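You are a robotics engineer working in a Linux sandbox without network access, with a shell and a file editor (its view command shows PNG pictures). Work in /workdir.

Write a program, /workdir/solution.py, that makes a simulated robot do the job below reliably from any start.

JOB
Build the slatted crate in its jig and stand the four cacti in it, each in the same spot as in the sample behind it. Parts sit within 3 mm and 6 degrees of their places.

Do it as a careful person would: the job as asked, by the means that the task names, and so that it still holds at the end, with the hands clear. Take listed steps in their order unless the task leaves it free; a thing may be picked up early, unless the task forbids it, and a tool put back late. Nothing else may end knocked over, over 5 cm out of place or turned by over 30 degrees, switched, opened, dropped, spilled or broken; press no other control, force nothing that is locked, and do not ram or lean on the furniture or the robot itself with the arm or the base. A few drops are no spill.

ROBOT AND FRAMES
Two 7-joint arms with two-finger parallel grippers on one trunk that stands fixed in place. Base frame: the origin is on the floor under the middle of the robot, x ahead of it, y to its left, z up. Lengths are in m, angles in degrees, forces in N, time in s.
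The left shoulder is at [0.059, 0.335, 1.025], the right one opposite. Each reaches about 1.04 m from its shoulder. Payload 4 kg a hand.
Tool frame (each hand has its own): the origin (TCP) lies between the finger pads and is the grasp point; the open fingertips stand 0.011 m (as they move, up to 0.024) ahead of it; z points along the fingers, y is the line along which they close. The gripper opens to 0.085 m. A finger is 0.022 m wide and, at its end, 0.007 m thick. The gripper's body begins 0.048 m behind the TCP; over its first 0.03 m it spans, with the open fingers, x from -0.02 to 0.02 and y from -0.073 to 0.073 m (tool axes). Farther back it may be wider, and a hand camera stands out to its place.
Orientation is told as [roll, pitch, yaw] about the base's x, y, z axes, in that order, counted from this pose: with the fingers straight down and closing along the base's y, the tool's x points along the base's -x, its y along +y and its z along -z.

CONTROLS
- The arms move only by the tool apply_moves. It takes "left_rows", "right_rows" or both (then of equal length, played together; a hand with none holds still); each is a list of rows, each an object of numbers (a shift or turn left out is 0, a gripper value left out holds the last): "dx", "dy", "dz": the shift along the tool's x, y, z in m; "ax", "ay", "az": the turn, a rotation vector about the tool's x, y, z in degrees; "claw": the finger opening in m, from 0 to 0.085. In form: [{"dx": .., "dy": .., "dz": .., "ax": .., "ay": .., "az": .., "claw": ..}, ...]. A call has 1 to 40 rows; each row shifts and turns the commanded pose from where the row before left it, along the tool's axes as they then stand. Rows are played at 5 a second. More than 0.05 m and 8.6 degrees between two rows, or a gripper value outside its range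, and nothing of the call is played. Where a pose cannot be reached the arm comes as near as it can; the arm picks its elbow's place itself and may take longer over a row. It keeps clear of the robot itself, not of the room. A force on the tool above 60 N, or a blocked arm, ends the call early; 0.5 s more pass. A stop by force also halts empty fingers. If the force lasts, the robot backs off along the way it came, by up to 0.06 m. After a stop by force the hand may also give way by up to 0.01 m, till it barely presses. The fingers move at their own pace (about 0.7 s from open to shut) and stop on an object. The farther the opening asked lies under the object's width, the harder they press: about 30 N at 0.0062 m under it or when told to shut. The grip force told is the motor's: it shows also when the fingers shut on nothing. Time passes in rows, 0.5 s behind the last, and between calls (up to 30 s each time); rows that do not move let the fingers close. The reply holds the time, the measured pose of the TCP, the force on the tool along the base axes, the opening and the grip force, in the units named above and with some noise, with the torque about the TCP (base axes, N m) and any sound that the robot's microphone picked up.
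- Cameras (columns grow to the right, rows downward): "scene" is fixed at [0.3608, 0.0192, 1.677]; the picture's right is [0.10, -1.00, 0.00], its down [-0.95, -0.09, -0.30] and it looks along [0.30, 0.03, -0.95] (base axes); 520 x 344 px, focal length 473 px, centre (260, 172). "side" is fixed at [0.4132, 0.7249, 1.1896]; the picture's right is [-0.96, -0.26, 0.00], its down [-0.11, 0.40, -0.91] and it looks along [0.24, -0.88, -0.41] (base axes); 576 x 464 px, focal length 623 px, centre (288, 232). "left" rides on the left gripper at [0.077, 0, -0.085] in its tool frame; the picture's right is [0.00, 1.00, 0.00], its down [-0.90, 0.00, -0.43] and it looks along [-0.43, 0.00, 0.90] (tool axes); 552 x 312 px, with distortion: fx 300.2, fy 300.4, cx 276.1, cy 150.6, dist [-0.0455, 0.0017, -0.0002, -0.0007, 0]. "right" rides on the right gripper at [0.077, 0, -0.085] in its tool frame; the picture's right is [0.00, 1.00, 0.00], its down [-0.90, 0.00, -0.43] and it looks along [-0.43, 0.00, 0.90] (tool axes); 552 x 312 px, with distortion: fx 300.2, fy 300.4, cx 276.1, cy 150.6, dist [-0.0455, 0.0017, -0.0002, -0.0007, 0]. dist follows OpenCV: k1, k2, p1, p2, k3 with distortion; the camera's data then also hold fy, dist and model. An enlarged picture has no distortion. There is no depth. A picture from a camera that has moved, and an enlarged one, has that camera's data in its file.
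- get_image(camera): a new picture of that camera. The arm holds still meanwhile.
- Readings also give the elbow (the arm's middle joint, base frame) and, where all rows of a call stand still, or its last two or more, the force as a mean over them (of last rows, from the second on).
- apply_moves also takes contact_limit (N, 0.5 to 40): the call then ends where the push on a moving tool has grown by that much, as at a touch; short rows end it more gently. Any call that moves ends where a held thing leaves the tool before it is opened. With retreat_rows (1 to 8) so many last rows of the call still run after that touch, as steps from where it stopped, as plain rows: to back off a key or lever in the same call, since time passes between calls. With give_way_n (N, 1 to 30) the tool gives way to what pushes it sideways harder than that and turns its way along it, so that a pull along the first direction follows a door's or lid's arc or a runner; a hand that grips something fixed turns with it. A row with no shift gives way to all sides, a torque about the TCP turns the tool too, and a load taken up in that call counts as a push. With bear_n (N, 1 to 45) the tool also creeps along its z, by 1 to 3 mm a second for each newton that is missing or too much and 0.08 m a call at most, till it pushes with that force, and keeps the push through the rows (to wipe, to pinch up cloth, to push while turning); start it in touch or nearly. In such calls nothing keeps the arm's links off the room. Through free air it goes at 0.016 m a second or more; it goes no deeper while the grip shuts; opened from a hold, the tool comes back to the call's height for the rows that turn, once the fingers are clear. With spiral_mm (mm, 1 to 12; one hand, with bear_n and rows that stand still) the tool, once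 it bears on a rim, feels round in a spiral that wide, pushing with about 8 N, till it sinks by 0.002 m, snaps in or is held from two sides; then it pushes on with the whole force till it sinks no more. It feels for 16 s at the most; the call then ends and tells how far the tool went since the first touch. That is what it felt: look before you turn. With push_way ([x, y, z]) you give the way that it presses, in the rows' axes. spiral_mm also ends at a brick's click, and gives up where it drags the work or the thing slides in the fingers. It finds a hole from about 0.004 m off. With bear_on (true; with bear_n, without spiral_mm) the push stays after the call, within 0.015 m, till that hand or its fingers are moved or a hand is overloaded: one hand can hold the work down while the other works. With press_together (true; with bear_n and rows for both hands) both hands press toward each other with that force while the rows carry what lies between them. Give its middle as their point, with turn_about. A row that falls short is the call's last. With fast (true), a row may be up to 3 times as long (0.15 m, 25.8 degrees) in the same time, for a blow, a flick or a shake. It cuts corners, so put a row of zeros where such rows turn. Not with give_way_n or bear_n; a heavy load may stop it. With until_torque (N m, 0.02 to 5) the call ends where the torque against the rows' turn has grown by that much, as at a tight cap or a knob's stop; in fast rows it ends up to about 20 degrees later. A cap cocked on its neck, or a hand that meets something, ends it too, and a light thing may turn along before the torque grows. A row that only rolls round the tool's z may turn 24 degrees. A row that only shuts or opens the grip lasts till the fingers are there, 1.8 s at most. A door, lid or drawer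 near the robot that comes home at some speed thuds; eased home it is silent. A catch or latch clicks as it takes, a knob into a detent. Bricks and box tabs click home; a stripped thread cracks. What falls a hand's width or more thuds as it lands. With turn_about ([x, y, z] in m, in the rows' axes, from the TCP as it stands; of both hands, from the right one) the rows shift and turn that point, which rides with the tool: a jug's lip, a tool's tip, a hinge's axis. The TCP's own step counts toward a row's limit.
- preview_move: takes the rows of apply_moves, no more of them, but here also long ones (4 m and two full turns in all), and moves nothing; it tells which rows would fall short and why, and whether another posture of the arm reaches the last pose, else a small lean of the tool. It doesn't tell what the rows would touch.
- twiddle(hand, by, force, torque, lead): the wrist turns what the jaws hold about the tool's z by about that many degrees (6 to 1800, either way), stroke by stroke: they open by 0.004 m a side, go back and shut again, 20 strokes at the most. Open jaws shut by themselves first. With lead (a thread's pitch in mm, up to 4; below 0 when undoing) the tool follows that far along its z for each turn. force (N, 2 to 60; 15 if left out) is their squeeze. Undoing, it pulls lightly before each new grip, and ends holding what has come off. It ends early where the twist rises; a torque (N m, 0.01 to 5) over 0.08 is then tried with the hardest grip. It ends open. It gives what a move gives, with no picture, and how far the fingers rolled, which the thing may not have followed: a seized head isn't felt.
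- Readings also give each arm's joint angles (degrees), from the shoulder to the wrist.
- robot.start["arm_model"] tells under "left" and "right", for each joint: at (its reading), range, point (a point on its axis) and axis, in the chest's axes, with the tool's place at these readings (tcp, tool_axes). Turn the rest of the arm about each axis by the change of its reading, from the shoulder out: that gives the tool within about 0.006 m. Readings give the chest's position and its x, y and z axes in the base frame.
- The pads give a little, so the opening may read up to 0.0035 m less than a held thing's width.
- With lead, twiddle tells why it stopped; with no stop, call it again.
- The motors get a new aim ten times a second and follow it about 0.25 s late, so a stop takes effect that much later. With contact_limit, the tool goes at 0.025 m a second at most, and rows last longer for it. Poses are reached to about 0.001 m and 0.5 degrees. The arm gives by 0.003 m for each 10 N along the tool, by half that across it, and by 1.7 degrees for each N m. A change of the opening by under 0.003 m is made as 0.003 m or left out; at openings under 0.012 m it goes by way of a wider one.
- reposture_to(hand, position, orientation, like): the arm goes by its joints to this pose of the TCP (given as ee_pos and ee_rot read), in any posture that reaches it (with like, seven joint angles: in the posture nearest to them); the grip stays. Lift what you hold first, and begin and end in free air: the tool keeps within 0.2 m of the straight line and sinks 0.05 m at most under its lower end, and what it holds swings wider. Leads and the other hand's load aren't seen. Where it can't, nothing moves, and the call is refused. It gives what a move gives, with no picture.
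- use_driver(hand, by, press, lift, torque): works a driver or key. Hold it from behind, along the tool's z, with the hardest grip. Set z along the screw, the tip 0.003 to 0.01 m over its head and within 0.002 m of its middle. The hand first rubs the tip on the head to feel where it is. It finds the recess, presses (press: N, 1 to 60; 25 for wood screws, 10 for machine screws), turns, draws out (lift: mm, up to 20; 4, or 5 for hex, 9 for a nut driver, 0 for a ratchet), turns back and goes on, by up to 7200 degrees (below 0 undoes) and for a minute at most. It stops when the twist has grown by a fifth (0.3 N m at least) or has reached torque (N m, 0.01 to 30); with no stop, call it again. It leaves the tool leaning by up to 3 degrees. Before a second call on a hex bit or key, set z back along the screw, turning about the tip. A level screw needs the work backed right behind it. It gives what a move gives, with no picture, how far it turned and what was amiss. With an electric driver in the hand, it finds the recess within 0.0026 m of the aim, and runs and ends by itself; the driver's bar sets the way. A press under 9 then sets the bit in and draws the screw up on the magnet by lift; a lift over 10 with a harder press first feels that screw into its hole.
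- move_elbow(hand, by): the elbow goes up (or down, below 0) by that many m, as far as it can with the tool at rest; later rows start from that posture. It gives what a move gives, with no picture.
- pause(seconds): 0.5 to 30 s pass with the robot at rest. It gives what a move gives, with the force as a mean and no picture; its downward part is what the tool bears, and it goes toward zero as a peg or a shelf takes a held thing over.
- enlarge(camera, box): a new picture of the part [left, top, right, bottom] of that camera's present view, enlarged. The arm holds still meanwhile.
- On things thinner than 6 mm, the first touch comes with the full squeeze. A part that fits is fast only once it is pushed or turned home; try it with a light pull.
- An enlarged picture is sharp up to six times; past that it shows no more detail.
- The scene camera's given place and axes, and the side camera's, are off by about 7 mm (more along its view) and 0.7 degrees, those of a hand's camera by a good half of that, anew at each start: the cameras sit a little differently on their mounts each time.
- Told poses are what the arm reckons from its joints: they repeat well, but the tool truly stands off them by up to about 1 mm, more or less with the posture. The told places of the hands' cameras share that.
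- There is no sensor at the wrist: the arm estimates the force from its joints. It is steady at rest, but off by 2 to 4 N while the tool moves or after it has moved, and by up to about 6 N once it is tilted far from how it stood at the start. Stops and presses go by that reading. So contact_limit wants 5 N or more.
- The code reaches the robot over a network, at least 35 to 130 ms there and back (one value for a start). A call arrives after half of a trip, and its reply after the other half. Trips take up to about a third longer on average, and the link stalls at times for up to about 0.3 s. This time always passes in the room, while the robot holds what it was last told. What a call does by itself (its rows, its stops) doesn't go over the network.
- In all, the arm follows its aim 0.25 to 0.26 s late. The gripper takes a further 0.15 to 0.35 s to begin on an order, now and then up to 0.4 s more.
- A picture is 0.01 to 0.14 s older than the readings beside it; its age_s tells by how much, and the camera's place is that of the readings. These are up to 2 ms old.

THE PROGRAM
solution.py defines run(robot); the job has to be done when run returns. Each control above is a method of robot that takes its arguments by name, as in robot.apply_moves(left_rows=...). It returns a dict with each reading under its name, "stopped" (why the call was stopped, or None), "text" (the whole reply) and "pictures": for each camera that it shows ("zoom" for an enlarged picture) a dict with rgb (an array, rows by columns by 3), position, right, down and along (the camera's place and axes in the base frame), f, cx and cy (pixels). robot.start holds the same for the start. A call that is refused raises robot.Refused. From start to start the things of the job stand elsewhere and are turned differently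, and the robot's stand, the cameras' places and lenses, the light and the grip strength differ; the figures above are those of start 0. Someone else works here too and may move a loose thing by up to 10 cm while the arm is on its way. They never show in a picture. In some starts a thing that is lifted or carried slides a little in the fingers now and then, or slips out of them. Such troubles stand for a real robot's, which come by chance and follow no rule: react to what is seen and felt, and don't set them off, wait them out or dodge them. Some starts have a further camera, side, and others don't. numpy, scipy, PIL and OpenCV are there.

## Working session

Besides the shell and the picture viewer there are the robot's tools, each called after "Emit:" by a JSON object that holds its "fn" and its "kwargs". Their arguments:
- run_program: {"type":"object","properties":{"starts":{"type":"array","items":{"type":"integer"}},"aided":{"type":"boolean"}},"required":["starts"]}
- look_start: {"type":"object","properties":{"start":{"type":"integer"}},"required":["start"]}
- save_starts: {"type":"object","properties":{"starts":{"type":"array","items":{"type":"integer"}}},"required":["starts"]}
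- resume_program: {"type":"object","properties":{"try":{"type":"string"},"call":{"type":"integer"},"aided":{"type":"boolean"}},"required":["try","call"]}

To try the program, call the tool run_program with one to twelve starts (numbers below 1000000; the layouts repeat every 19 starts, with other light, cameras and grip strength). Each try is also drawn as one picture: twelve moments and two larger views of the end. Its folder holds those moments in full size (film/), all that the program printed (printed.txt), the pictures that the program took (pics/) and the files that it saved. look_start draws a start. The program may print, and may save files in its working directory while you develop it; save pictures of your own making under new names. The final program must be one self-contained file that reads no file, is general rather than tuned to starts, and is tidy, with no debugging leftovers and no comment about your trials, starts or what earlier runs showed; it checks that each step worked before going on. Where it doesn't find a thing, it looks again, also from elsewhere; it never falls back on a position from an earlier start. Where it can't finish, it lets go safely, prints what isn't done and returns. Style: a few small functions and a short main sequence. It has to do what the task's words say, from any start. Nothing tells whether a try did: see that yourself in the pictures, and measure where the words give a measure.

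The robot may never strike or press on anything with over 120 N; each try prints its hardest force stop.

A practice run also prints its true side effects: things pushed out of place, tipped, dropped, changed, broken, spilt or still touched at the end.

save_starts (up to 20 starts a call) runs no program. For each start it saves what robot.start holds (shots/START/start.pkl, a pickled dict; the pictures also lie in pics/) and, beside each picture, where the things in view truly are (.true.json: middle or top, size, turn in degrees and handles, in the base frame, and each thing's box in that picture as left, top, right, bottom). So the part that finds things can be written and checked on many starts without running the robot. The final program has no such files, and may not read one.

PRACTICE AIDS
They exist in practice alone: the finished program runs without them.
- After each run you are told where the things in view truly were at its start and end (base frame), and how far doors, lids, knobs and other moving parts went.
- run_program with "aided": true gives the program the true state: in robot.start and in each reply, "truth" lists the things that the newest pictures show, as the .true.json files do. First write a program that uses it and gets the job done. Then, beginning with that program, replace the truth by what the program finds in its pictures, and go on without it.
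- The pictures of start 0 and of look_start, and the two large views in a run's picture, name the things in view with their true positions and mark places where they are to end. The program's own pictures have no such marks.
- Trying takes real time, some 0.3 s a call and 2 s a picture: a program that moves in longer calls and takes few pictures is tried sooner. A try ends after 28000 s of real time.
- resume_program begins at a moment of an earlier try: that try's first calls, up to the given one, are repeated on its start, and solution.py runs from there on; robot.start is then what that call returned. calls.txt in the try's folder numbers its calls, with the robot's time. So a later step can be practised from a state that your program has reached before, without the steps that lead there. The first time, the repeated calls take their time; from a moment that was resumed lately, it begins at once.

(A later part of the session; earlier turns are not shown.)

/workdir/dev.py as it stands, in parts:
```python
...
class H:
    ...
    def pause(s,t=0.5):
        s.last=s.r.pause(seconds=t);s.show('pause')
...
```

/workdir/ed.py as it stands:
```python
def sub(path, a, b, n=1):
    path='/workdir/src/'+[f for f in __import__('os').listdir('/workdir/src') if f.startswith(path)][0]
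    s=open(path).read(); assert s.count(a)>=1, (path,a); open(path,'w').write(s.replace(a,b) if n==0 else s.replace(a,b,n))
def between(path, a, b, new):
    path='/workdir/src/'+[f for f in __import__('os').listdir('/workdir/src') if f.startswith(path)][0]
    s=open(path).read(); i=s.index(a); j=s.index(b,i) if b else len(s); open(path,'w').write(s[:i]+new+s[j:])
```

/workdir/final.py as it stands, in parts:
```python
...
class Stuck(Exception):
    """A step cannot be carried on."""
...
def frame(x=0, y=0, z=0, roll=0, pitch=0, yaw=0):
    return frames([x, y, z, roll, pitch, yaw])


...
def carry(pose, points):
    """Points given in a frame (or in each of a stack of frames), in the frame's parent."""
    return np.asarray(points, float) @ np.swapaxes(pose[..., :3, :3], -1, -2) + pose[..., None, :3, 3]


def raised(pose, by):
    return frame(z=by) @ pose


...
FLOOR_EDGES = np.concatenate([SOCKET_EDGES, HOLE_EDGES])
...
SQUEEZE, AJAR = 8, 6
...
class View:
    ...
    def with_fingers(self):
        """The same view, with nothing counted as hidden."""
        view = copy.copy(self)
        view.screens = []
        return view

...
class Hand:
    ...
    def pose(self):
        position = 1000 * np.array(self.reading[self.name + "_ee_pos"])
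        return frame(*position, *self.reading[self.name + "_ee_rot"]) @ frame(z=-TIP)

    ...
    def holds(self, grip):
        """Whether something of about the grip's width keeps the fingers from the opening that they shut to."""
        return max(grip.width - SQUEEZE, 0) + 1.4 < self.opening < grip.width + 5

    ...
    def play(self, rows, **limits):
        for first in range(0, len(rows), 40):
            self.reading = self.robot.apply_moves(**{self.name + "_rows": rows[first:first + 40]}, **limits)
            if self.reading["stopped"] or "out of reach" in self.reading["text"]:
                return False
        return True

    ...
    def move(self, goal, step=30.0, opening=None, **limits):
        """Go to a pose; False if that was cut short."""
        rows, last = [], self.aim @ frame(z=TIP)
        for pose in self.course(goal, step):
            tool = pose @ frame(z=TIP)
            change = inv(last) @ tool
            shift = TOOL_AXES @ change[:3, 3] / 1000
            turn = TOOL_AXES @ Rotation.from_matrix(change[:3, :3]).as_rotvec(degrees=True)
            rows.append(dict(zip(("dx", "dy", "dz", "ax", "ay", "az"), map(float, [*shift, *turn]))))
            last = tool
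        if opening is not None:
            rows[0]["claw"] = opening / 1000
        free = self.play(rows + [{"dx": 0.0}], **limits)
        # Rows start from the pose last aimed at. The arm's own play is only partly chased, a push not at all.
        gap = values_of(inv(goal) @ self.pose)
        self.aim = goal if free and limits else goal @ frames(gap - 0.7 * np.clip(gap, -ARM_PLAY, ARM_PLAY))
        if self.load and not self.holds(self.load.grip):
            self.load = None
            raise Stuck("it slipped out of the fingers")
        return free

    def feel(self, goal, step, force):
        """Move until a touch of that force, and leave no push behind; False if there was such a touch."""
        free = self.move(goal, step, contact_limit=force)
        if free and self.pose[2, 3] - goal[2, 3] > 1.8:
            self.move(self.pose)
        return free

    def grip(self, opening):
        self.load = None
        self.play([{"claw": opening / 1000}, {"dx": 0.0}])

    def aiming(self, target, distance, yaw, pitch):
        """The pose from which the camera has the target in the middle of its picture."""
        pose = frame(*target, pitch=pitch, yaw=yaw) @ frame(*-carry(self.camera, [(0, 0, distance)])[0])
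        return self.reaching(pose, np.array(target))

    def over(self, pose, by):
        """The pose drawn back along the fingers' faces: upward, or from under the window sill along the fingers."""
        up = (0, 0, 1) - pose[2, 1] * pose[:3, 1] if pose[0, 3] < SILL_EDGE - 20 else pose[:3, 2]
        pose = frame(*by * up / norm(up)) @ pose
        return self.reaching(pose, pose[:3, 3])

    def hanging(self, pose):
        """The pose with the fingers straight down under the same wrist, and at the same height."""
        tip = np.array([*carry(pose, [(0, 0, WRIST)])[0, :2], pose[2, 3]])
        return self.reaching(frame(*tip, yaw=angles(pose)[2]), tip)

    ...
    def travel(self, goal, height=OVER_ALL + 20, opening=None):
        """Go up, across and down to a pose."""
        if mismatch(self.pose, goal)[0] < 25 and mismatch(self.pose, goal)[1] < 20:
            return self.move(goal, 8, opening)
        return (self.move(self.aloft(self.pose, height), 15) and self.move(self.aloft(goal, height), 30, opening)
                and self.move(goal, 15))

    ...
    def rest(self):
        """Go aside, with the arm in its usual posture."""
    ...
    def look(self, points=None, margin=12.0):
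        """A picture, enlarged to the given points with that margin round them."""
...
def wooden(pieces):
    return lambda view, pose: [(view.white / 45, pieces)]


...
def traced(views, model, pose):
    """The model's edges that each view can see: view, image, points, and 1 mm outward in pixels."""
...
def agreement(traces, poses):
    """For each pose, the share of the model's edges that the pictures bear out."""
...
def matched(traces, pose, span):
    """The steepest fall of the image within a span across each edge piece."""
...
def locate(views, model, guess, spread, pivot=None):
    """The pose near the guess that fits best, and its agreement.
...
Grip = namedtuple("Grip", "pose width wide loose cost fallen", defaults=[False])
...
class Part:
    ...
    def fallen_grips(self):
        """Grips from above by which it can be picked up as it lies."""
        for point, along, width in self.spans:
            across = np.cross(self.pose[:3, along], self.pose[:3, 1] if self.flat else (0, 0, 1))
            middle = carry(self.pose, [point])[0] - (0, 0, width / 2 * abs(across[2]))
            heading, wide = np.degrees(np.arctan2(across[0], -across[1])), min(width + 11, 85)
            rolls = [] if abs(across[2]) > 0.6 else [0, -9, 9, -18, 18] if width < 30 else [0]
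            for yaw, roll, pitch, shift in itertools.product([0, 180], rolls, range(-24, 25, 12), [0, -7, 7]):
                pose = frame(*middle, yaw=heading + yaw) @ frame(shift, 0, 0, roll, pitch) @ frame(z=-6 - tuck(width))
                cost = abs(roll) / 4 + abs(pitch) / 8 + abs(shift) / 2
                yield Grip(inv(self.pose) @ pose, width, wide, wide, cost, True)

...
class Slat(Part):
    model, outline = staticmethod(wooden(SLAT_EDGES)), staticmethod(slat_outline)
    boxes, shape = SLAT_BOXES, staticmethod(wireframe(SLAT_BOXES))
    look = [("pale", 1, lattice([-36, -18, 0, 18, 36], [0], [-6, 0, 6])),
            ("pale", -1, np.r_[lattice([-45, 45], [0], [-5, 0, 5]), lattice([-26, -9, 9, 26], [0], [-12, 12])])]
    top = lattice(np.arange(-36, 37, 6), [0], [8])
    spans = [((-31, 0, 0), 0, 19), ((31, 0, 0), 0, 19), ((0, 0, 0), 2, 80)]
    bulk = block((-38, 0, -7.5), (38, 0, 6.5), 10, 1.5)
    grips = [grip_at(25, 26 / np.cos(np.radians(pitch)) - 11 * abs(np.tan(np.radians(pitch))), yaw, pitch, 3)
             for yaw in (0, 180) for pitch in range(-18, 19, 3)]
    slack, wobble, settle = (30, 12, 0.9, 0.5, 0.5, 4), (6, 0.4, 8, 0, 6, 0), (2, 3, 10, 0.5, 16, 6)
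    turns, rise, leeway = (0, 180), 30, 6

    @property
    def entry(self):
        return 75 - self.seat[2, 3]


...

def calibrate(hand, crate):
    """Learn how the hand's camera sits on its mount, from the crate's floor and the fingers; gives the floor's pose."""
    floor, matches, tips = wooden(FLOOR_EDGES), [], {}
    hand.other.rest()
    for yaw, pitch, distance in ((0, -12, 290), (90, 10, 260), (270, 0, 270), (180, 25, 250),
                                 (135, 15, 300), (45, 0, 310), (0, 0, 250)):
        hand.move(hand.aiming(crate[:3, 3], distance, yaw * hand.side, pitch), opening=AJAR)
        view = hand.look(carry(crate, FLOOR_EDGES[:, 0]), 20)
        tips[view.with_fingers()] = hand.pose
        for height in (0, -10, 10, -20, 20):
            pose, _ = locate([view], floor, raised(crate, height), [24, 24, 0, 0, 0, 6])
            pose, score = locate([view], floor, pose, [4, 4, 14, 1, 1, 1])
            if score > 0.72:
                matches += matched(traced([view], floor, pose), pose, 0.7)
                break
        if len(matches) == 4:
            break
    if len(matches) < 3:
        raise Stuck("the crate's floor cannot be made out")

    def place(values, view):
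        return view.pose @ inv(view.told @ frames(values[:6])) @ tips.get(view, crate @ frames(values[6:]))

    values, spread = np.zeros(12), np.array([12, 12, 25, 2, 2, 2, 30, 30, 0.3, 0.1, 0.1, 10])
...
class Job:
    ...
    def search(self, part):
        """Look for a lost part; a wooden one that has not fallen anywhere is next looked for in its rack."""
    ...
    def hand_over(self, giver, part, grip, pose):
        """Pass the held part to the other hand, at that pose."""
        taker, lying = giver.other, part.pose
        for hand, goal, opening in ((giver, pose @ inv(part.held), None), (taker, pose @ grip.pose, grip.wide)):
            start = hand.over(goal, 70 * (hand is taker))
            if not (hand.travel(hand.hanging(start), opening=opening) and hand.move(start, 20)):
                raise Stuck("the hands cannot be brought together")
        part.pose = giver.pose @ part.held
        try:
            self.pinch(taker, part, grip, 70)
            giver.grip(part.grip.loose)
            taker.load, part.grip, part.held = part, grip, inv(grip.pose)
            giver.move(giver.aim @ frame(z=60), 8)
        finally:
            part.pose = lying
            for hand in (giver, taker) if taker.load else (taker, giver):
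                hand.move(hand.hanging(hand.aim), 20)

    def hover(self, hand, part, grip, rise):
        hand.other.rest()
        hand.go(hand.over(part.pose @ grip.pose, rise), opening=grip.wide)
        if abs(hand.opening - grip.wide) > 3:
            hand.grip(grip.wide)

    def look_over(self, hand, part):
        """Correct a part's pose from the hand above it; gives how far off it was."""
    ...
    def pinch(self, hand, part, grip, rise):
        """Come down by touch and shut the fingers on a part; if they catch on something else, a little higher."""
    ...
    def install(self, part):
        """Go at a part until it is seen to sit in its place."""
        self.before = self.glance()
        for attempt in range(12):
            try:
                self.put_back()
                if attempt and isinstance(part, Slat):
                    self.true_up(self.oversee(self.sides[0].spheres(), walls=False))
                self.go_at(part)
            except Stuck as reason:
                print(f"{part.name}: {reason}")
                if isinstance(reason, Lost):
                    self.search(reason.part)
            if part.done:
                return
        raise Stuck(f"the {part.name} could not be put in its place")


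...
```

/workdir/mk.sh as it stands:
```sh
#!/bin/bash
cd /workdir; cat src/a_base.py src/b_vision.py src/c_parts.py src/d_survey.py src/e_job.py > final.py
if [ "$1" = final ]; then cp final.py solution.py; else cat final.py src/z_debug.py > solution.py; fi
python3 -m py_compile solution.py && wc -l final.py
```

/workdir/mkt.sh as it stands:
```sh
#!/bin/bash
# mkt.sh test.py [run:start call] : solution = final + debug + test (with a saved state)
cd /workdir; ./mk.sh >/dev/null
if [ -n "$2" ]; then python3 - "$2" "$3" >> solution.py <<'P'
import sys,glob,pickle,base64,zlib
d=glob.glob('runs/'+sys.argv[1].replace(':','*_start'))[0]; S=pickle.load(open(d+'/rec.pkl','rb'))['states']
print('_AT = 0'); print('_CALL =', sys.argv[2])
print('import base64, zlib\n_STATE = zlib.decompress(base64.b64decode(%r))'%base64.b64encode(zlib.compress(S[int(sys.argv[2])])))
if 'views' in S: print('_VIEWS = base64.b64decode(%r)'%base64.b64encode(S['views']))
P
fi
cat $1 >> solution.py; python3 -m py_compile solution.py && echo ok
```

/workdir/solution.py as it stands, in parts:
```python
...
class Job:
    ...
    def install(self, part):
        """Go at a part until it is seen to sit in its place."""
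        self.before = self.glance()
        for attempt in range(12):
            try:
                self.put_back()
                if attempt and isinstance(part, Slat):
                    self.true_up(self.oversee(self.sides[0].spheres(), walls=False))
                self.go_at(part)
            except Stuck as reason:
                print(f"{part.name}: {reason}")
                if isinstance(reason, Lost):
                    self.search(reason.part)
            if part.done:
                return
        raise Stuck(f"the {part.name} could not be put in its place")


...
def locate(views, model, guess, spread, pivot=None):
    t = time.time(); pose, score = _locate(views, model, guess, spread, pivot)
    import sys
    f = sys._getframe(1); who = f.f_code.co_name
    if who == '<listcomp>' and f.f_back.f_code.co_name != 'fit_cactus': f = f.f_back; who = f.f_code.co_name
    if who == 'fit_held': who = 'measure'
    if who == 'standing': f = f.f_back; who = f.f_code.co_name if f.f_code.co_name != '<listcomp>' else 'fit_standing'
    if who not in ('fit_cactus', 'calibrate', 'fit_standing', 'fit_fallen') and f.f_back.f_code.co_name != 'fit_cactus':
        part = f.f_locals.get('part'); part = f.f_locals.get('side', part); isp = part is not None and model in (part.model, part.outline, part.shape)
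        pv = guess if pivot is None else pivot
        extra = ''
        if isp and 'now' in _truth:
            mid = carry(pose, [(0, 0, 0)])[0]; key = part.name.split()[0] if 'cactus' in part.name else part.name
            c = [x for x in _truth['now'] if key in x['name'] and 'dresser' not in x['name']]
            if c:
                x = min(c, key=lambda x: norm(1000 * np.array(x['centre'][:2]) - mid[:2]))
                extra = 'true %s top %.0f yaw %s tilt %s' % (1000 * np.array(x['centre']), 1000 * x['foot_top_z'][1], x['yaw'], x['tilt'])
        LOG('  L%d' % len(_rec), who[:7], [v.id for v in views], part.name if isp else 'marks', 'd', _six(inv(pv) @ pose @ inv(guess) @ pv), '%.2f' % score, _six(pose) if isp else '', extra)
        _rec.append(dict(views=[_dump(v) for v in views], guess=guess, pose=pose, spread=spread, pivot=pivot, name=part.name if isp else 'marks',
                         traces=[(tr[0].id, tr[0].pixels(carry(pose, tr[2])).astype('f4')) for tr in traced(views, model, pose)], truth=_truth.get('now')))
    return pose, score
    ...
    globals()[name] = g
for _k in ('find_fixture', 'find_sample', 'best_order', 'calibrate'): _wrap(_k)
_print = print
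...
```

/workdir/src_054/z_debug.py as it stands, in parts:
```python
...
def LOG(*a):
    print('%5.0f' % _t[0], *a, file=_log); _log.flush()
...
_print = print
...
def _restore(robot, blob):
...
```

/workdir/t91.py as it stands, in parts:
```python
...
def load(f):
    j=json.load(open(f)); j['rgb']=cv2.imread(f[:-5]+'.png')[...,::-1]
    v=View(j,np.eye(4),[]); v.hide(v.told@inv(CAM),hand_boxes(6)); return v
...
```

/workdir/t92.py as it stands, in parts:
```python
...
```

```bash
cd /workdir && cut -c1-210 runs/056_start59/log.txt | sed 's/the commanded pose is now the measured one//g' | head -70; head -5 runs/056_start59/calls.txt | cut -c1-300
```

```text
 1189   L0 look_ov [738] end slat d [ 2.8  0.4 -0.  -0.   0.   0. ] 0.98 [ 647.8 -197.4  734.6   86.9    1.6 -162.7] true [ 646. -199.  731.] top 733 yaw -72.0 tilt 90
 1189   L1 look_ov [738] end slat d [-0.8 -0.2 -1.  -1.1  0.7 -0. ] 0.97 [ 647.  -197.6  733.5   87.7    0.7 -162.7] true [ 646. -199.  731.] top 733 yaw -72.0 tilt 90
 1192   L2 look_ov [741] end slat d [ 0.1  0.2 -0.  -0.   0.  -0.1] 0.97 [ 647.1 -197.4  733.5   87.7    0.7 -162.8] true [ 646. -199.  731.] top 733 yaw -72.0 tilt 90
 1192   L3 look_ov [741] end slat d [-0.3 -0.  -0.4 -0.6  0.3  0. ] 0.98 [ 646.8 -197.5  733.1   88.2    0.2 -162.7] true [ 646. -199.  731.] top 733 yaw -72.0 tilt 90
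 1196   #743 apply r 8 [ 680.8 -187.5  753.2] F [-2.0, 0.9, 4.2] w 30.0 g 0.7   
 1199   #745 apply r  [ 681.4 -186.8  756.9] F [1.8, 1.2, -1.0] w 10.9 g 0.0 stopped in row 2 (right hand): the held thing left the tool;  stopped in row 2 (right hand)
 1200   #746 apply r  [ 681.  -186.4  756.7] F [0.2, 1.6, -0.8] w 29.7 g 0.1   
 1203   #748 apply r  [ 681.4 -186.4  759. ] F [1.0, 1.4, -1.2] w 10.9 g 0.1   
 1205   #749 apply r  [ 681.4 -186.4  758.9] F [1.0, 1.3, -1.2] w 30.0 g 0.1   
 1208   #751 apply r  [ 679.6 -185.5  790.8] F [0.8, 1.5, -1.5] w 30.0 g 0.0   
 1212   L4 look_ov [755] end slat d [ 1.  -2.1 -0.  -0.   0.  -1.7] 0.97 [ 647.8 -199.6  733.1   88.2    0.2 -164.4] true [ 646. -201.  731.] top 733 yaw -75.0 tilt 90
 1212   L5 look_ov [755] end slat d [-0.5 -0.1 -0.7 -0.3  0.3 -0. ] 0.96 [ 647.3 -199.7  732.3   88.4   -0.1 -164.5] true [ 646. -201.  731.] top 733 yaw -75.0 tilt 90
 1214   L6 look_ov [758] end slat d [-0.3  0.  -0.  -0.   0.  -0. ] 0.96 [ 647.  -199.7  732.3   88.4   -0.1 -164.5] true [ 646. -201.  731.] top 733 yaw -75.0 tilt 90
 1214   L7 look_ov [758] end slat d [-0.1 -0.  -0.1 -0.3  0.   0. ] 0.96 [ 646.9 -199.7  732.2   88.7   -0.2 -164.5] true [ 646. -201.  731.] top 733 yaw -75.0 tilt 90
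 1218   #760 apply r 8 [ 680.8 -190.2  753.1] F [-1.5, 1.5, 5.4] w 30.0 g 0.3   
 1221   #762 apply r  [ 681.1 -190.4  753.7] F [0.1, 2.6, 1.7] w 19.3 g 24.6   
 1233   #766 apply r  [ 681.  -190.2  754.1] F [-0.2, 1.0, -0.5] w 30.0 g 0.1   
 1238   L8 look_ov [770] end slat d [-0.  -0.7 -0.  -0.  -0.   0.7] 0.95 [ 646.9 -200.5  732.2   88.7   -0.2 -163.8] true [ 646. -202.  731.] top 733 yaw -74.0 tilt 90
 1238   L9 look_ov [770] end slat d [-0.  -0.  -0.1 -0.2 -0.2  0. ] 0.95 [ 646.9 -200.5  732.1   88.9   -0.1 -163.8] true [ 646. -202.  731.] top 733 yaw -74.0 tilt 90
 1240   L10 look_ov [773] end slat d [ 0.2 -0.   0.  -0.   0.  -0. ] 0.95 [ 647.  -200.5  732.1   88.9   -0.1 -163.9] true [ 646. -202.  731.] top 733 yaw -74.0 tilt 90
 1240   L11 look_ov [773] end slat d [ 0.1  0.   0.2 -0.2 -0.1 -0. ] 0.95 [ 647.1 -200.5  732.3   89.2   -0.1 -163.9] true [ 646. -202.  731.] top 733 yaw -74.0 tilt 90
 1244   #775 apply r 8 [ 680.4 -190.5  753.1] F [-1.6, 0.7, 4.8] w 30.0 g 0.1   
 1247   #777 apply r  [ 680.9 -190.1  753.9] F [0.4, 0.6, 2.8] w 19.3 g 34.7   
 1260   #781 apply r  [ 680.3 -190.5  753.8] F [0.9, 0.2, -1.3] w 30.5 g 0.1   
 1264   L12 look_ov [785] end slat d [-0.6 -0.2 -0.  -0.  -0.   1.1] 0.96 [ 646.5 -200.7  732.3   89.2   -0.1 -162.8] true [ 646. -202.  731.] top 733 yaw -74.0 tilt 90
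 1264   L13 look_ov [785] end slat d [-0.2 -0.1 -0.3 -0.1  0.1  0. ] 0.96 [ 646.3 -200.7  732.    89.3   -0.2 -162.8] true [ 646. -202.  731.] top 733 yaw -74.0 tilt 90
 1267   L14 look_ov [788] end slat d [-0.  0.  0. -0.  0. -0.] 0.96 [ 646.3 -200.7  732.    89.3   -0.2 -162.8] true [ 646. -202.  731.] top 733 yaw -74.0 tilt 90
 1267   L15 look_ov [788] end slat d [ 0.1  0.   0.2 -0.1  0.  -0. ] 0.96 [ 646.4 -200.7  732.2   89.4   -0.3 -162.9] true [ 646. -202.  731.] top 733 yaw -74.0 tilt 90
 1271   #790 apply r 8 [ 679.7 -190.1  752.9] F [-2.1, 2.3, 4.5] w 30.5 g 0.9   
 1274   #792 apply r  [ 679.5 -190.2  753.8] F [-1.5, 2.9, 0.2] w 19.3 g 20.9   
 1275   #793 apply r  [ 680.1 -190.8  756.7] F [-0.3, 0.6, -0.4] w 15.1 g 0.1 stopped in row 2 (right hand): the held thing left the tool;  stopped in row 2 (right hand
 1276   #794 apply r  [ 680.2 -189.8  756.7] F [-0.5, 0.5, -1.4] w 30.0 g 0.1   
 1280   L16 look_ov [798] end slat d [ 0.5 -1.6 -0.  -0.  -0.  -1.2] 0.95 [ 646.9 -202.3  732.2   89.4   -0.3 -164.1] true [ 646. -203.  731.] top 733 yaw -5.0 tilt 90
 1280   L17 look_ov [798] end slat d [-0.1 -0.  -0.2 -0.5 -0.2 -0. ] 0.94 [ 646.8 -202.3  732.    89.9   -0.2 -164.1] true [ 646. -203.  731.] top 733 yaw -5.0 tilt 90
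 1283   L18 look_ov [801] end slat d [-0.3  0.3  0.  -0.   0.   0.1] 0.95 [ 646.5 -202.   732.    89.9   -0.2 -164. ] true [ 646. -203.  731.] top 733 yaw -5.0 tilt 90
 1283   L19 look_ov [801] end slat d [-0.  -0.  -0.   0.1  0.1 -0. ] 0.95 [ 646.5 -202.   731.9   89.8   -0.3 -164.1] true [ 646. -203.  731.] top 733 yaw -5.0 tilt 90
 1287   #803 apply r 8 [ 680.3 -191.7  752.9] F [-0.9, 2.4, 4.4] w 30.0 g 0.0   
 1290   #805 apply r  [ 680.9 -191.4  753.7] F [-0.9, 2.0, 2.6] w 19.3 g 19.8   
 1302   #809 apply r  [ 680.1 -191.7  753.7] F [-0.5, 0.3, -1.2] w 30.0 g 0.1   
 1307   L20 look_ov [813] end slat d [ 0.1  0.2 -0.   0.  -0.   1.3] 0.94 [ 646.5 -201.8  731.9   89.8   -0.3 -162.7] true [ 646. -203.  731.] top 733 yaw 117.0 tilt 90
 1307   L21 look_ov [813] end slat d [-0.2 -0.  -0.3  0.2  0.1  0. ] 0.94 [ 646.4 -201.8  731.7   89.6   -0.3 -162.7] true [ 646. -203.  731.] top 733 yaw 117.0 tilt 90
 1309   L22 look_ov [816] end slat d [ 0.2  0.1 -0.   0.  -0.   0. ] 0.96 [ 646.6 -201.8  731.8   89.6   -0.3 -162.7] true [ 646. -203.  731.] top 733 yaw 117.0 tilt 90
 1309   L23 look_ov [816] end slat d [-0.  -0.  -0.   0.  -0.1 -0. ] 0.96 [ 646.6 -201.8  731.7   89.6   -0.3 -162.7] true [ 646. -203.  731.] top 733 yaw 117.0 tilt 90
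 1314   #818 apply r 8 [ 679.8 -191.1  753. ] F [-1.1, 1.6, 5.1] w 30.5 g 0.1   
 1316   #820 apply r  [ 679.7 -191.4  753.8] F [0.5, 1.9, 0.5] w 18.8 g 20.5   
 1329   #824 apply r  [ 679.6 -190.8  754.6] F [0.2, 0.8, -0.7] w 30.0 g 0.0   
 1334   L24 look_ov [828] end slat d [ 9.7 -8.8 -0.  -0.   0.   1.7] 0.12 [ 656.2 -210.6  731.7   89.6   -0.3 -161. ] true [ 631. -157.  731.] top 733 yaw -145.0 tilt 90
 1334   L25 look_ov [828] end slat d [-0.1  0.2  0.1 -0.1  0.2  0. ] 0.13 [ 656.2 -210.4  731.8   89.6   -0.5 -160.9] true [ 631. -157.  731.] top 733 yaw -145.0 tilt 90
 1334 Traceback (most recent call last):
  File "solution.py", line 1779, in run
    try: _run(_Robot(robot))
         ~~~~^^^^^^^^^^^^^^^
  File "solution.py", line 1813, in _run
    g = hold(); job.hover(hand, part, g, 40); job.look_over(hand, part); g = hold(); job.hover(hand, part, g, 40); job.look_over(hand, part)
                                              ~~~~~~~~~~~~~^^^^^^^^^^^^
  File "solution.py", line 1379, in look_over
    raise Lost(part, "it is not where it was seen")
<run_path>.Lost: it is not where it was seen

 1334 real time 99
1 1.0 s apply_moves
2 2.7 s apply_moves
3 5.0 s reposture_to
4 6.1 s apply_moves
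5 8.3 s apply_moves
```

```bash
cd /workdir && cat > tests/flat.py <<'E'

def _run(robot):
    first = robot.start
    job = _restore(robot, _STATE)
    for h in job.hands:
        h.reading = first; h.aim = h.pose
    part = [p for p in job.parts if not p.done][0]; hand = job.hands[1]; res = {v: [] for v in VARIANTS}
    for rep in range(REPS):
        for v in VARIANTS:
            x, pitch, squeeze, push, slow = v; width = 19 if x > 23 else 16
            def hold():
                across = np.cross(part.pose[:3, 0], part.pose[:3, 1]); heading = np.degrees(np.arctan2(across[0], -across[1]))
                s = max((-1, 1), key=lambda s: carry(part.pose, [(s * 30, 0, 0)])[0, 0]); mid = carry(part.pose, [(s * x, 0, 0)])[0]; mid[2] = 731.5
                yaw = heading if abs((heading + 162 + 180) % 360 - 180) < 90 else heading + 180
                return Grip(inv(part.pose) @ frame(*mid, yaw=yaw) @ frame(0, 0, 0, 0, pitch) @ frame(z=-6), width, width + 11, width + 11, 0, True)
            try: g = hold(); job.hover(hand, part, g, 40); job.look_over(hand, part)
            except Lost:
                job.search(part); g = hold(); job.hover(hand, part, g, 40); job.look_over(hand, part)
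            g = hold(); goal = part.pose @ g.pose
            hand.move(hand.over(goal, 12), 8); hand.feel(goal, 4, 8); z0 = hand.pose[2, 3]
            if push: hand.move(raised(hand.aim, -push))
            if slow: hand.grip(width + 2)
            hand.grip(width - squeeze); hand.reading = robot.pause(seconds=0.6); w = hand.opening; z = hand.pose[2, 3]; f = hand.reading['right_wrist_force'][2]
            low = hand.pose; hand.move(raised(low, 4), 2); hand.reading = robot.pause(seconds=3); w2 = hand.opening; hand.move(raised(low, 0.5), 2)
            res[v].append('%.1f/%.1f' % (w, w2)); LOG('TRY', v, '%.1f %.1f F %.1f' % (z0, z, f), res[v][-1]); hand.grip(width + 11); hand.move(raised(hand.aim, 40), 8)
    for v in res: _print(v, *res[v])
REPS = 5
VARIANTS = [(35, 0, 8, 0, 0), (35, 0, 8, 3, 0), (35, 0, 3, 3, 0), (35, 0, 3, 0, 1), (18, 0, 8, 0, 0), (18, 0, 8, 3, 0)]
E
./mkt.sh tests/flat.py 055:59 731
```

```text
ok
```

Emit:
{"fn": "resume_program", "kwargs": {"try": "055_start59", "call": 731, "aided": true}}

```text
start 59: the program ran to its end; ended at 1866 s after 455 calls; force stops 0; side effects: none; picture: runs/057_start59/film.png
truly, at the start (base frame, m): slatted crate side middle [0.726, -0.185, 0.769], turned -90.0 degrees; slatted crate side middle [0.774, -0.185, 0.769], turned -90.0 degrees; eared end slat middle [0.626, 0.231, 0.744], turned -90.0 degrees; eared end slat middle [0.626, 0.195, 0.744], turned -90.0 degrees; eared end slat middle [0.626, 0.159, 0.744], turned -90.0 degrees; eared end slat middle [0.74, 0.231, 0.744], turned -90.0 degrees; eared end slat middle [0.74, 0.195, 0.744], turned -90.0 degrees; eared end slat middle [0.74, 0.159, 0.744], turned -90.0 degrees; big potted barrel cactus middle [0.522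, -0.072, 0.76], turned -165.0 degrees; big potted cluster cactus middle [0.744, 0.125, 0.77], turned -147.0 degrees; big potted saguaro cactus middle [0.869, -0.12, 0.777], turned -65.0 degrees; big potted column cactus middle [0.623, -0.227, 0.772], turned 62.0 degrees; dresser cornice middle [0.537, 0.4, 0.739], turned -90.0 degrees; dresser shelf middle [0.601, 0.385, 0.748], turned -90.0 degrees; dresser shelf middle [0.659, 0.385, 0.748], turned -90.0 degrees; plate rack middle [0.74, 0.385, 0.787], turned -90.0 degrees
truly, at the end (base frame, m): slatted crate side middle [0.635, 0.01, 0.773], turned 90.0 degrees; slatted crate side middle [0.723, 0.01, 0.773], turned -90.0 degrees; eared end slat middle [0.647, -0.168, 0.731], turned -179.0 degrees; eared end slat middle [0.679, -0.047, 0.776], turned -90.0 degrees; eared end slat middle [0.679, -0.047, 0.757], turned -90.0 degrees; eared end slat middle [0.74, 0.231, 0.744], turned -90.0 degrees; eared end slat middle [0.679, 0.068, 0.776], turned -90.0 degrees; eared end slat middle [0.679, 0.068, 0.757], turned -90.0 degrees; big potted barrel cactus middle [0.522, -0.072, 0.76], turned -165.0 degrees; big potted cluster cactus middle [0.529, 0.031, 0.77], turned -152.0 degrees; big potted saguaro cactus middle [0.869, -0.12, 0.777], turned -65.0 degrees; big potted column cactus middle [0.623, -0.227, 0.772], turned 63.0 degrees; crate floor middle [0.679, 0.01, 0.742], turned -90.0 degrees; finished sample crate middle [0.87, 0.014, 0.792], turned -66.0 degrees; dresser cornice middle [0.537, 0.4, 0.739], turned -90.0 degrees; dresser shelf middle [0.601, 0.385, 0.748], turned -90.0 degrees
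(35, 0, 8, 0, 0) 10.9/10.9 18.8/18.8 19.3/18.8 18.8/18.8 18.8/18.8
(35, 0, 8, 3, 0) 19.3/19.3 10.9/10.9 18.8/18.8 18.8/18.8 19.3/19.3
(35, 0, 3, 3, 0) 18.8/18.8 15.1/14.8 18.8/18.8 19.3/19.3 18.8/18.8
(35, 0, 3, 0, 1) 18.8/18.8 16.8/16.8 18.8/18.8 18.8/18.8 18.8/18.8
(18, 0, 8, 0, 0) 15.1/14.8 14.8/14.8 14.8/14.8 14.8/14.8 14.8/14.8
(18, 0, 8, 3, 0) 14.8/14.8 14.8/14.8 15.1/14.8 15.1/14.8 14.8/14.8
```

```bash
cd /workdir && grep "TRY\|Lost\|leads" runs/057_start59/log.txt | cut -c1-120; grep -B7 "TRY.*\(10.9\|16.8\)" runs/057_start59/log.txt | sed 's/the commanded pose is now the measured one//g' | cut -c1-190
```

```text
 1203 TRY (35, 0, 8, 0, 0) 729.3 732.6 F 1.1 10.9/10.9
 1224 TRY (35, 0, 8, 3, 0) 729.1 729.9 F 4.2 19.3/19.3
 1245 TRY (35, 0, 3, 3, 0) 729.0 729.5 F 6.3 18.8/18.8
 1266 TRY (35, 0, 3, 0, 1) 728.8 729.6 F 2.7 18.8/18.8
 1299 leads X0 [('d end slat', [0.647, -0.184, 0.731], 90)]
 1350 TRY (18, 0, 8, 0, 0) 729.2 729.9 F 1.1 15.1/14.8
 1371 TRY (18, 0, 8, 3, 0) 729.2 729.8 F 6.1 14.8/14.8
 1391 TRY (35, 0, 8, 0, 0) 728.9 729.7 F 1.3 18.8/18.8
 1411 TRY (35, 0, 8, 3, 0) 732.7 729.6 F -0.2 10.9/10.9
 1431 TRY (35, 0, 3, 3, 0) 728.9 729.7 F 6.4 15.1/14.8
 1453 TRY (35, 0, 3, 0, 1) 729.0 729.8 F 1.5 16.8/16.8
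 1472 TRY (18, 0, 8, 0, 0) 729.1 729.7 F 3.1 14.8/14.8
 1493 TRY (18, 0, 8, 3, 0) 729.1 729.7 F 4.6 14.8/14.8
 1513 TRY (35, 0, 8, 0, 0) 729.1 729.7 F 0.9 19.3/18.8
 1534 TRY (35, 0, 8, 3, 0) 729.1 729.6 F 3.0 18.8/18.8
 1555 TRY (35, 0, 3, 3, 0) 728.9 729.8 F 3.2 18.8/18.8
 1576 TRY (35, 0, 3, 0, 1) 729.0 729.8 F -0.2 18.8/18.8
 1596 TRY (18, 0, 8, 0, 0) 729.3 729.8 F 0.5 14.8/14.8
 1616 TRY (18, 0, 8, 3, 0) 729.2 730.0 F 5.8 15.1/14.8
 1636 TRY (35, 0, 8, 0, 0) 728.9 730.1 F 3.8 18.8/18.8
 1656 TRY (35, 0, 8, 3, 0) 729.0 729.6 F 4.6 18.8/18.8
 1677 TRY (35, 0, 3, 3, 0) 728.9 729.6 F 4.4 19.3/19.3
 1698 TRY (35, 0, 3, 0, 1) 728.8 729.7 F 2.2 18.8/18.8
 1718 TRY (18, 0, 8, 0, 0) 729.1 729.7 F 2.6 14.8/14.8
 1739 TRY (18, 0, 8, 3, 0) 729.3 729.7 F 4.5 15.1/14.8
 1759 TRY (35, 0, 8, 0, 0) 728.9 729.8 F 2.2 18.8/18.8
 1779 TRY (35, 0, 8, 3, 0) 728.9 729.6 F 3.7 19.3/19.3
 1800 TRY (35, 0, 3, 3, 0) 728.9 729.5 F 5.3 18.8/18.8
 1821 TRY (35, 0, 3, 0, 1) 728.9 729.7 F 2.2 18.8/18.8
 1841 TRY (18, 0, 8, 0, 0) 729.1 729.9 F 1.3 14.8/14.8
 1862 TRY (18, 0, 8, 3, 0) 729.3 729.4 F 6.2 14.8/14.8
 1189   L0 look_ov [738] end slat d [ 2.8  0.4 -0.  -0.   0.  -0.1] 0.97 [ 647.9 -197.4  734.6   86.9    1.6 -162.8] true [ 646. -199.  731.] top 733 yaw -72.0 tilt 90
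 1189   L1 look_ov [738] end slat d [-0.7 -0.2 -0.8 -0.9  0.6  0. ] 0.97 [ 647.2 -197.5  733.7   87.5    0.8 -162.8] true [ 646. -199.  731.] top 733 yaw -72.0 tilt 90
 1193   #740 apply r 8 [ 680.9 -187.   753.2] F [-2.3, -0.1, 3.3] w 29.7 g 0.1   
 1196   #742 apply r  [ 681.8 -186.3  756.6] F [0.3, 1.9, 1.0] w 10.9 g 0.1   
 1203 TRY (35, 0, 8, 0, 0) 729.3 732.6 F 1.1 10.9/10.9
--
 1384   #866 apply r  [ 682.5 -189.9  753.7] F [1.8, 1.3, 1.3] w 18.8 g 25.1   
 1391 TRY (35, 0, 8, 0, 0) 728.9 729.7 F 1.3 18.8/18.8
 1392   #871 apply r  [ 682.2 -190.2  753.8] F [0.6, 1.8, -1.0] w 30.0 g 0.0   
 1397   L16 look_ov [875] end slat d [ 0.1 -0.2 -0.   0.  -0.   0.3] 0.95 [ 648.4 -182.4  732.8  -89.7   -0.1  167.7] true [ 647. -183.  731.] top 733 yaw 1.0 tilt 90
 1397   L17 look_ov [875] end slat d [ 0.  -0.1  0.1  0.2 -0.1  0. ] 0.96 [ 648.5 -182.4  732.9  -89.9   -0.1  167.7] true [ 647. -183.  731.] top 733 yaw 1.0 tilt 90
 1400   #877 apply r 8 [ 682.2 -189.2  756.7] F [-0.9, -0.3, -0.5] w 30.0 g 0.0 stopped in row 5 (right hand): the force on the tool changed by as much as was asked; the commanded pose now l
 1404   #879 apply r  [ 682.6 -189.3  753.6] F [0.9, 1.3, -0.1] w 10.9 g 0.0   
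 1411 TRY (35, 0, 8, 3, 0) 732.7 729.6 F -0.2 10.9/10.9
--
 1431 TRY (35, 0, 3, 3, 0) 728.9 729.7 F 6.4 15.1/14.8
 1433   #898 apply r  [ 683.  -182.6  753.9] F [-0.8, 0.1, -1.1] w 29.7 g 0.0   
 1437   L20 look_ov [902] end slat d [-0.3 -0.2  0.  -0.   0.   0.9] 0.52 [ 646.8 -175.4  732.9  -90.1   -0.   170.5] true [ 646. -182.  739.] top 749 yaw 80.0 tilt 0
 1437   L21 look_ov [902] end slat d [ 0.  -0.  -0.  -0.3  0.1 -0. ] 0.52 [ 646.8 -175.4  732.9  -89.7   -0.1  170.5] true [ 646. -182.  739.] top 749 yaw 80.0 tilt 0
 1441   #904 apply r 8 [ 681.9 -180.7  752.9] F [-1.0, 1.9, 2.8] w 30.0 g 0.1   
 1443   #906 apply r  [ 682.4 -180.9  753.7] F [-0.2, 1.0, 0.3] w 20.7 g 0.1   
 1445   #907 apply r  [ 682.3 -180.8  753.8] F [-0.7, 1.2, 1.6] w 16.8 g 0.0   
 1453 TRY (35, 0, 3, 0, 1) 729.0 729.8 F 1.5 16.8/16.8
```

```bash
cd /workdir && sed -i 's/^VARIANTS = .*/VARIANTS = [(20, -12, 8, 0, 0), (19, -24, 8, 0, 0), (21, 0, 8, 0, 0), (22.9, -12, 8, 0, 0)]/; s/^REPS = 5/REPS = 7/' tests/flat.py && ./mkt.sh tests/flat.py 055:59 731
```

```text
ok
```

Emit:
{"fn": "resume_program", "kwargs": {"try": "055_start59", "call": 731, "aided": true}}

```text
start 59: the program ran to its end; ended at 1786 s after 359 calls; force stops 0; side effects: none; picture: runs/058_start59/film.png
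truly, at the start (base frame, m): slatted crate side middle [0.726, -0.185, 0.769], turned -90.0 degrees; slatted crate side middle [0.774, -0.185, 0.769], turned -90.0 degrees; eared end slat middle [0.626, 0.231, 0.744], turned -90.0 degrees; eared end slat middle [0.626, 0.195, 0.744], turned -90.0 degrees; eared end slat middle [0.626, 0.159, 0.744], turned -90.0 degrees; eared end slat middle [0.74, 0.231, 0.744], turned -90.0 degrees; eared end slat middle [0.74, 0.195, 0.744], turned -90.0 degrees; eared end slat middle [0.74, 0.159, 0.744], turned -90.0 degrees; big potted barrel cactus middle [0.522, -0.072, 0.76], turned -165.0 degrees; big potted cluster cactus middle [0.744, 0.125, 0.77], turned -147.0 degrees; big potted saguaro cactus middle [0.869, -0.12, 0.777], turned -65.0 degrees; big potted column cactus middle [0.623, -0.227, 0.772], turned 62.0 degrees; dresser cornice middle [0.537, 0.4, 0.739], turned -90.0 degrees; dresser shelf middle [0.601, 0.385, 0.748], turned -90.0 degrees; dresser shelf middle [0.659, 0.385, 0.748], turned -90.0 degrees; plate rack middle [0.74, 0.385, 0.787], turned -90.0 degrees
truly, at the end (base frame, m): slatted crate side middle [0.635, 0.01, 0.773], turned 90.0 degrees; slatted crate side middle [0.723, 0.01, 0.773], turned -90.0 degrees; eared end slat middle [0.644, -0.193, 0.731], turned -162.0 degrees; eared end slat middle [0.679, -0.047, 0.776], turned -90.0 degrees; eared end slat middle [0.679, -0.047, 0.757], turned -90.0 degrees; eared end slat middle [0.74, 0.231, 0.744], turned -90.0 degrees; eared end slat middle [0.679, 0.068, 0.776], turned -90.0 degrees; eared end slat middle [0.679, 0.068, 0.757], turned -90.0 degrees; big potted barrel cactus middle [0.522, -0.072, 0.76], turned -165.0 degrees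; big potted cluster cactus middle [0.529, 0.031, 0.77], turned -152.0 degrees; big potted saguaro cactus middle [0.869, -0.12, 0.777], turned -65.0 degrees; big potted column cactus middle [0.624, -0.228, 0.772], turned 62.0 degrees; crate floor middle [0.679, 0.01, 0.742], turned -90.0 degrees; finished sample crate middle [0.87, 0.014, 0.792], turned -66.0 degrees; dresser cornice middle [0.537, 0.4, 0.739], turned -90.0 degrees; dresser shelf middle [0.601, 0.385, 0.748], turned -90.0 degrees
(20, -12, 8, 0, 0) 14.8/14.8 14.8/14.8 14.8/14.8 14.8/14.8 15.1/15.1 15.1/15.1 14.8/14.8
(19, -24, 8, 0, 0) 14.8/14.8 7.6/7.6 14.8/14.8 14.8/14.8 15.1/15.1 8.1/8.1 14.8/14.8
(21, 0, 8, 0, 0) 8.1/8.1 15.1/15.1 14.8/14.8 14.8/14.8 14.8/14.8 14.8/14.8 14.8/14.8
(22.9, -12, 8, 0, 0) 18.8/18.8 18.8/18.8 18.8/18.8 18.8/18.8 18.8/18.8 18.8/18.8 18.8/18.8
```

```bash
cd /workdir && cp -r src src_055 && python3 - <<'E'
from ed import *
sub('c',"spans = [((-31, 0, 0), 0, 19), ((31, 0, 0), 0, 19), ((0, 0, 0), 2, 80)]","spans = [((-34, 0, 0), 0, 19), ((34, 0, 0), 0, 19), ((0, 0, 0), 2, 80)]")
sub('c','''"""Grips from above by which it can be picked up as it lies."""''','''"""Grips from above by which it can be picked up as it lies; wood best with the fingers' lowest corners."""''')
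sub('c',"cost = abs(roll) / 4 + abs(pitch) / 8 + abs(shift) / 2","cost = abs(roll) / 4 + abs(pitch) / 8 + abs(shift + 7 * np.sign(pitch) * self.flat) / 2")
between('e','''        taker, lying = giver.other, part.pose
''','''    def hover(''','''        taker, lying, offer = giver.other, part.pose, pose @ inv(part.held)
        start = taker.over(pose @ grip.pose, 70)
        try:
            if not (giver.travel(offer, offer[2, 3]) and taker.travel(taker.hanging(start), opening=grip.wide)
                    and taker.move(start, 20)):
                raise Stuck("the hands cannot be brought together")
            part.pose = giver.pose @ part.held
            self.pinch(taker, part, grip, 70)
            giver.grip(part.grip.loose)
            taker.load, part.grip, part.held = part, grip, inv(grip.pose)
            giver.move(giver.aim @ frame(z=60), 8)
        finally:
            part.pose, idle = lying, giver if taker.load else taker
            idle.move(idle.hanging(idle.aim), 20)
            idle.rest()

''')
sub('a','''            self.reading = self.robot.apply_moves(**{self.name + "_rows": rows[first:first + 40]}, **limits)
''','''            batch = {self.name + "_rows": rows[first:first + 40]}
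            self.reading = self.other.reading = self.robot.apply_moves(**batch, **limits)
''')
sub('a','''        if self.load and not self.holds(self.load.grip):
            self.load = None
            raise Stuck("it slipped out of the fingers")
''','''        for hand in (self, self.other):
            if hand.load and not hand.holds(hand.load.grip):
                hand.load = None
                raise Stuck("it slipped out of the fingers")
''')
sub('e',"for attempt in range(12):","for attempt in range(20):")
between('d','''def calibrate(hand, crate):''','''        if len(matches) == 4:''','''def fit_floor(view, guess):
    """The pose in which a camera that is not yet set right shows the crate's floor, and its agreement."""
    floor = wooden(FLOOR_EDGES)
    roughs = [locate([view], floor, raised(guess, height), [24, 24, 0, 0, 0, 6])[0] for height in range(-20, 21, 10)]
    return max((locate([view], floor, rough, [4, 4, 14, 1, 1, 1]) for rough in roughs), key=lambda fit: fit[1])


def calibrate(hand, crate):
    """Learn how the hand's camera sits on its mount, from the crate's floor and the fingers; gives the floor's pose."""
    matches, tips = [], {}
    hand.other.rest()
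    for yaw, pitch, distance in ((0, -12, 290), (90, 10, 260), (270, 0, 270), (180, 25, 250),
                                 (135, 15, 300), (45, 0, 310), (0, 0, 250)):
        hand.move(hand.aiming(crate[:3, 3], distance, yaw * hand.side, pitch), opening=AJAR)
        view = hand.look(carry(crate, FLOOR_EDGES[:, 0]), 20)
        tips[view.with_fingers()] = hand.pose
        pose, score = fit_floor(view, crate)
        if score > 0.7:
            matches += matched(traced([view], wooden(FLOOR_EDGES), pose), pose, 0.7)
''')
sub('z',"('fit_cactus', 'calibrate', 'fit_standing', 'fit_fallen')","('fit_cactus', 'calibrate', 'fit_standing', 'fit_fallen', 'fit_floor', '<genexpr>') and f.f_back.f_code.co_name != 'fit_floor'")
sub('z',"('find_fixture', 'find_sample', 'best_order', 'calibrate')","('find_fixture', 'find_sample', 'best_order', 'calibrate', 'fit_floor')")
E
./mk.sh; awk 'length>120' final.py; python3 t92.py 055:59/2/3 | head -8; ./mkt.sh tests/go_on.py 055:59 731; echo "N=2" >> solution.py
```

```text
1639 final.py
right 19 0.0 [ 678. -188.  729.    0.    0. -163.] [-34.  -7.  -0.] gap 5.9 4 9.9 10.7
right 19 1.5 [ 685. -185.  729.    0.   12. -163.] [-42.  -7.  -0.] gap 3.0 0 99.0 None
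right 19 1.5 [ 670. -190.  729.    0.  -12. -163.] [-26.  -6.  -0.] gap 4.9 0 99.0 None
right 19 3.5 [ 671. -190.  729.    0.    0. -163.] [-27.  -6.  -0.] gap 1.9 0 99.0 None
right 19 2.2 [ 677. -187.  729.   -9.    0. -163.] [-34.  -7.   1.] gap 8.0 6 7.9 8.6
right 19 2.2 [ 678. -189.  729.    9.    0. -163.] [-34.  -6.  -1.] gap 4.6 0 99.0 None
right 19 3.5 [ 684. -186.  729.    0.    0. -163.] [-41.  -7.  -0.] gap 11.9 12 3.8 4.5
right 19 5.0 [ 679. -187.  729.    0.   12. -163.] [-35.  -7.  -0.] gap 0.0 0 99.0 None
ok
```

```bash
cd /workdir && python3 - <<'E'
from ed import *
sub('c',"spans = [((-34, 0, 0), 0, 19), ((34, 0, 0), 0, 19),","spans = [((-35, 0, 0), 0, 19), ((35, 0, 0), 0, 19),")
sub('e',"                if isinstance(reason, Lost):\n","                if isinstance(reason, Lost) and not any(hand.load for hand in self.hands):\n")
E
./mk.sh; python3 t92.py 055:59/2/3 | head -3; ./mkt.sh tests/go_on.py 055:59 731; echo "N=2" >> solution.py
```

```text
1639 final.py
right 19 0.0 [ 678. -187.  729.    0.    0. -163.] [-35.  -7.  -0.] gap 6.7 6 9.1 9.9
right 19 1.5 [ 686. -185.  729.    0.   12. -163.] [-43.  -7.  -0.] gap 3.9 0 99.0 None
right 19 1.5 [ 670. -190.  729.    0.  -12. -163.] [-27.  -6.  -0.] gap 5.9 4 9.2 11.0
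ok
```

Emit:
{"fn": "resume_program", "kwargs": {"try": "055_start59", "call": 731, "aided": true}}

```text
start 59: the program crashed; ended at 4009 s after 1796 calls; force stops 0; side effects: none; picture: runs/059_start59/film.png
truly, at the start (base frame, m): slatted crate side middle [0.726, -0.185, 0.769], turned -90.0 degrees; slatted crate side middle [0.774, -0.185, 0.769], turned -90.0 degrees; eared end slat middle [0.626, 0.231, 0.744], turned -90.0 degrees; eared end slat middle [0.626, 0.195, 0.744], turned -90.0 degrees; eared end slat middle [0.626, 0.159, 0.744], turned -90.0 degrees; eared end slat middle [0.74, 0.231, 0.744], turned -90.0 degrees; eared end slat middle [0.74, 0.195, 0.744], turned -90.0 degrees; eared end slat middle [0.74, 0.159, 0.744], turned -90.0 degrees; big potted barrel cactus middle [0.522, -0.072, 0.76], turned -165.0 degrees; big potted cluster cactus middle [0.744, 0.125, 0.77], turned -147.0 degrees; big potted saguaro cactus middle [0.869, -0.12, 0.777], turned -65.0 degrees; big potted column cactus middle [0.623, -0.227, 0.772], turned 62.0 degrees; dresser cornice middle [0.537, 0.4, 0.739], turned -90.0 degrees; dresser shelf middle [0.601, 0.385, 0.748], turned -90.0 degrees; dresser shelf middle [0.659, 0.385, 0.748], turned -90.0 degrees; plate rack middle [0.74, 0.385, 0.787], turned -90.0 degrees
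truly, at the end (base frame, m): slatted crate side middle [0.635, 0.01, 0.773], turned 90.0 degrees; slatted crate side middle [0.723, 0.01, 0.773], turned -90.0 degrees; eared end slat middle [0.651, -0.203, 0.731], turned -147.0 degrees; eared end slat middle [0.68, -0.048, 0.777], turned -90.0 degrees; eared end slat middle [0.679, -0.048, 0.758], turned -90.0 degrees; eared end slat middle [0.679, -0.048, 0.796], turned -90.0 degrees; eared end slat middle [0.679, 0.068, 0.777], turned -90.0 degrees; eared end slat middle [0.679, 0.068, 0.758], turned -90.0 degrees; big potted barrel cactus middle [0.522, -0.072, 0.76], turned -165.0 degrees; big potted cluster cactus middle [0.529, 0.031, 0.77], turned -152.0 degrees; big potted saguaro cactus middle [0.869, -0.12, 0.777], turned -65.0 degrees; big potted column cactus middle [0.625, -0.229, 0.772], turned 62.0 degrees; crate floor middle [0.679, 0.01, 0.742], turned -90.0 degrees; dresser cornice middle [0.537, 0.4, 0.739], turned -90.0 degrees; dresser shelf middle [0.601, 0.385, 0.748], turned -90.0 degrees; dresser shelf middle [0.659, 0.385, 0.748], turned -90.0 degrees
end slat: the fingers did not get hold of it
end slat: the fingers did not get hold of it
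end slat: the fingers did not get hold of it
end slat: the fingers did not get hold of it
end slat: the fingers did not get hold of it
end slat: the fingers did not get hold of it
end slat: the fingers did not get hold of it
end slat: the fingers did not get hold of it
end slat: there is no room to take it
end slat: the fingers did not get hold of it
end slat: there is no room to take it
end slat: the fingers did not get hold of it
end slat: the fingers did not get hold of it
end slat: the fingers did not get hold of it
end slat: there is no room to take it
end slat: the fingers did not get hold of it
end slat: there is no room to take it
end slat: there is no room to take it
end slat: there is no room to take it
end slat: there is no room to take it
end slat: the fingers did not get hold of it
end slat: the fingers did not get hold of it
end slat: there is no room to take it
end slat: the fingers did not get hold of it
end slat: the fingers did not get hold of it
end slat: the fingers did not get hold of it
end slat: the fingers did not get hold of it
end slat: the fingers did not get hold of it
Traceback (most recent call last):
  File "solution.py", line 1785, in run
    try: _run(_Robot(robot))
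         ~~~~^^^^^^^^^^^^^^^
  File "solution.py", line 1810, in _run
    job.install(part)
    ~~~~~~~~~~~^^^^^^
  File "solution.py", line 1622, in install
    raise Stuck(f"the {part.name} could not be put in its place")
<run_path>.Stuck: the end slat could not be put in its place
```

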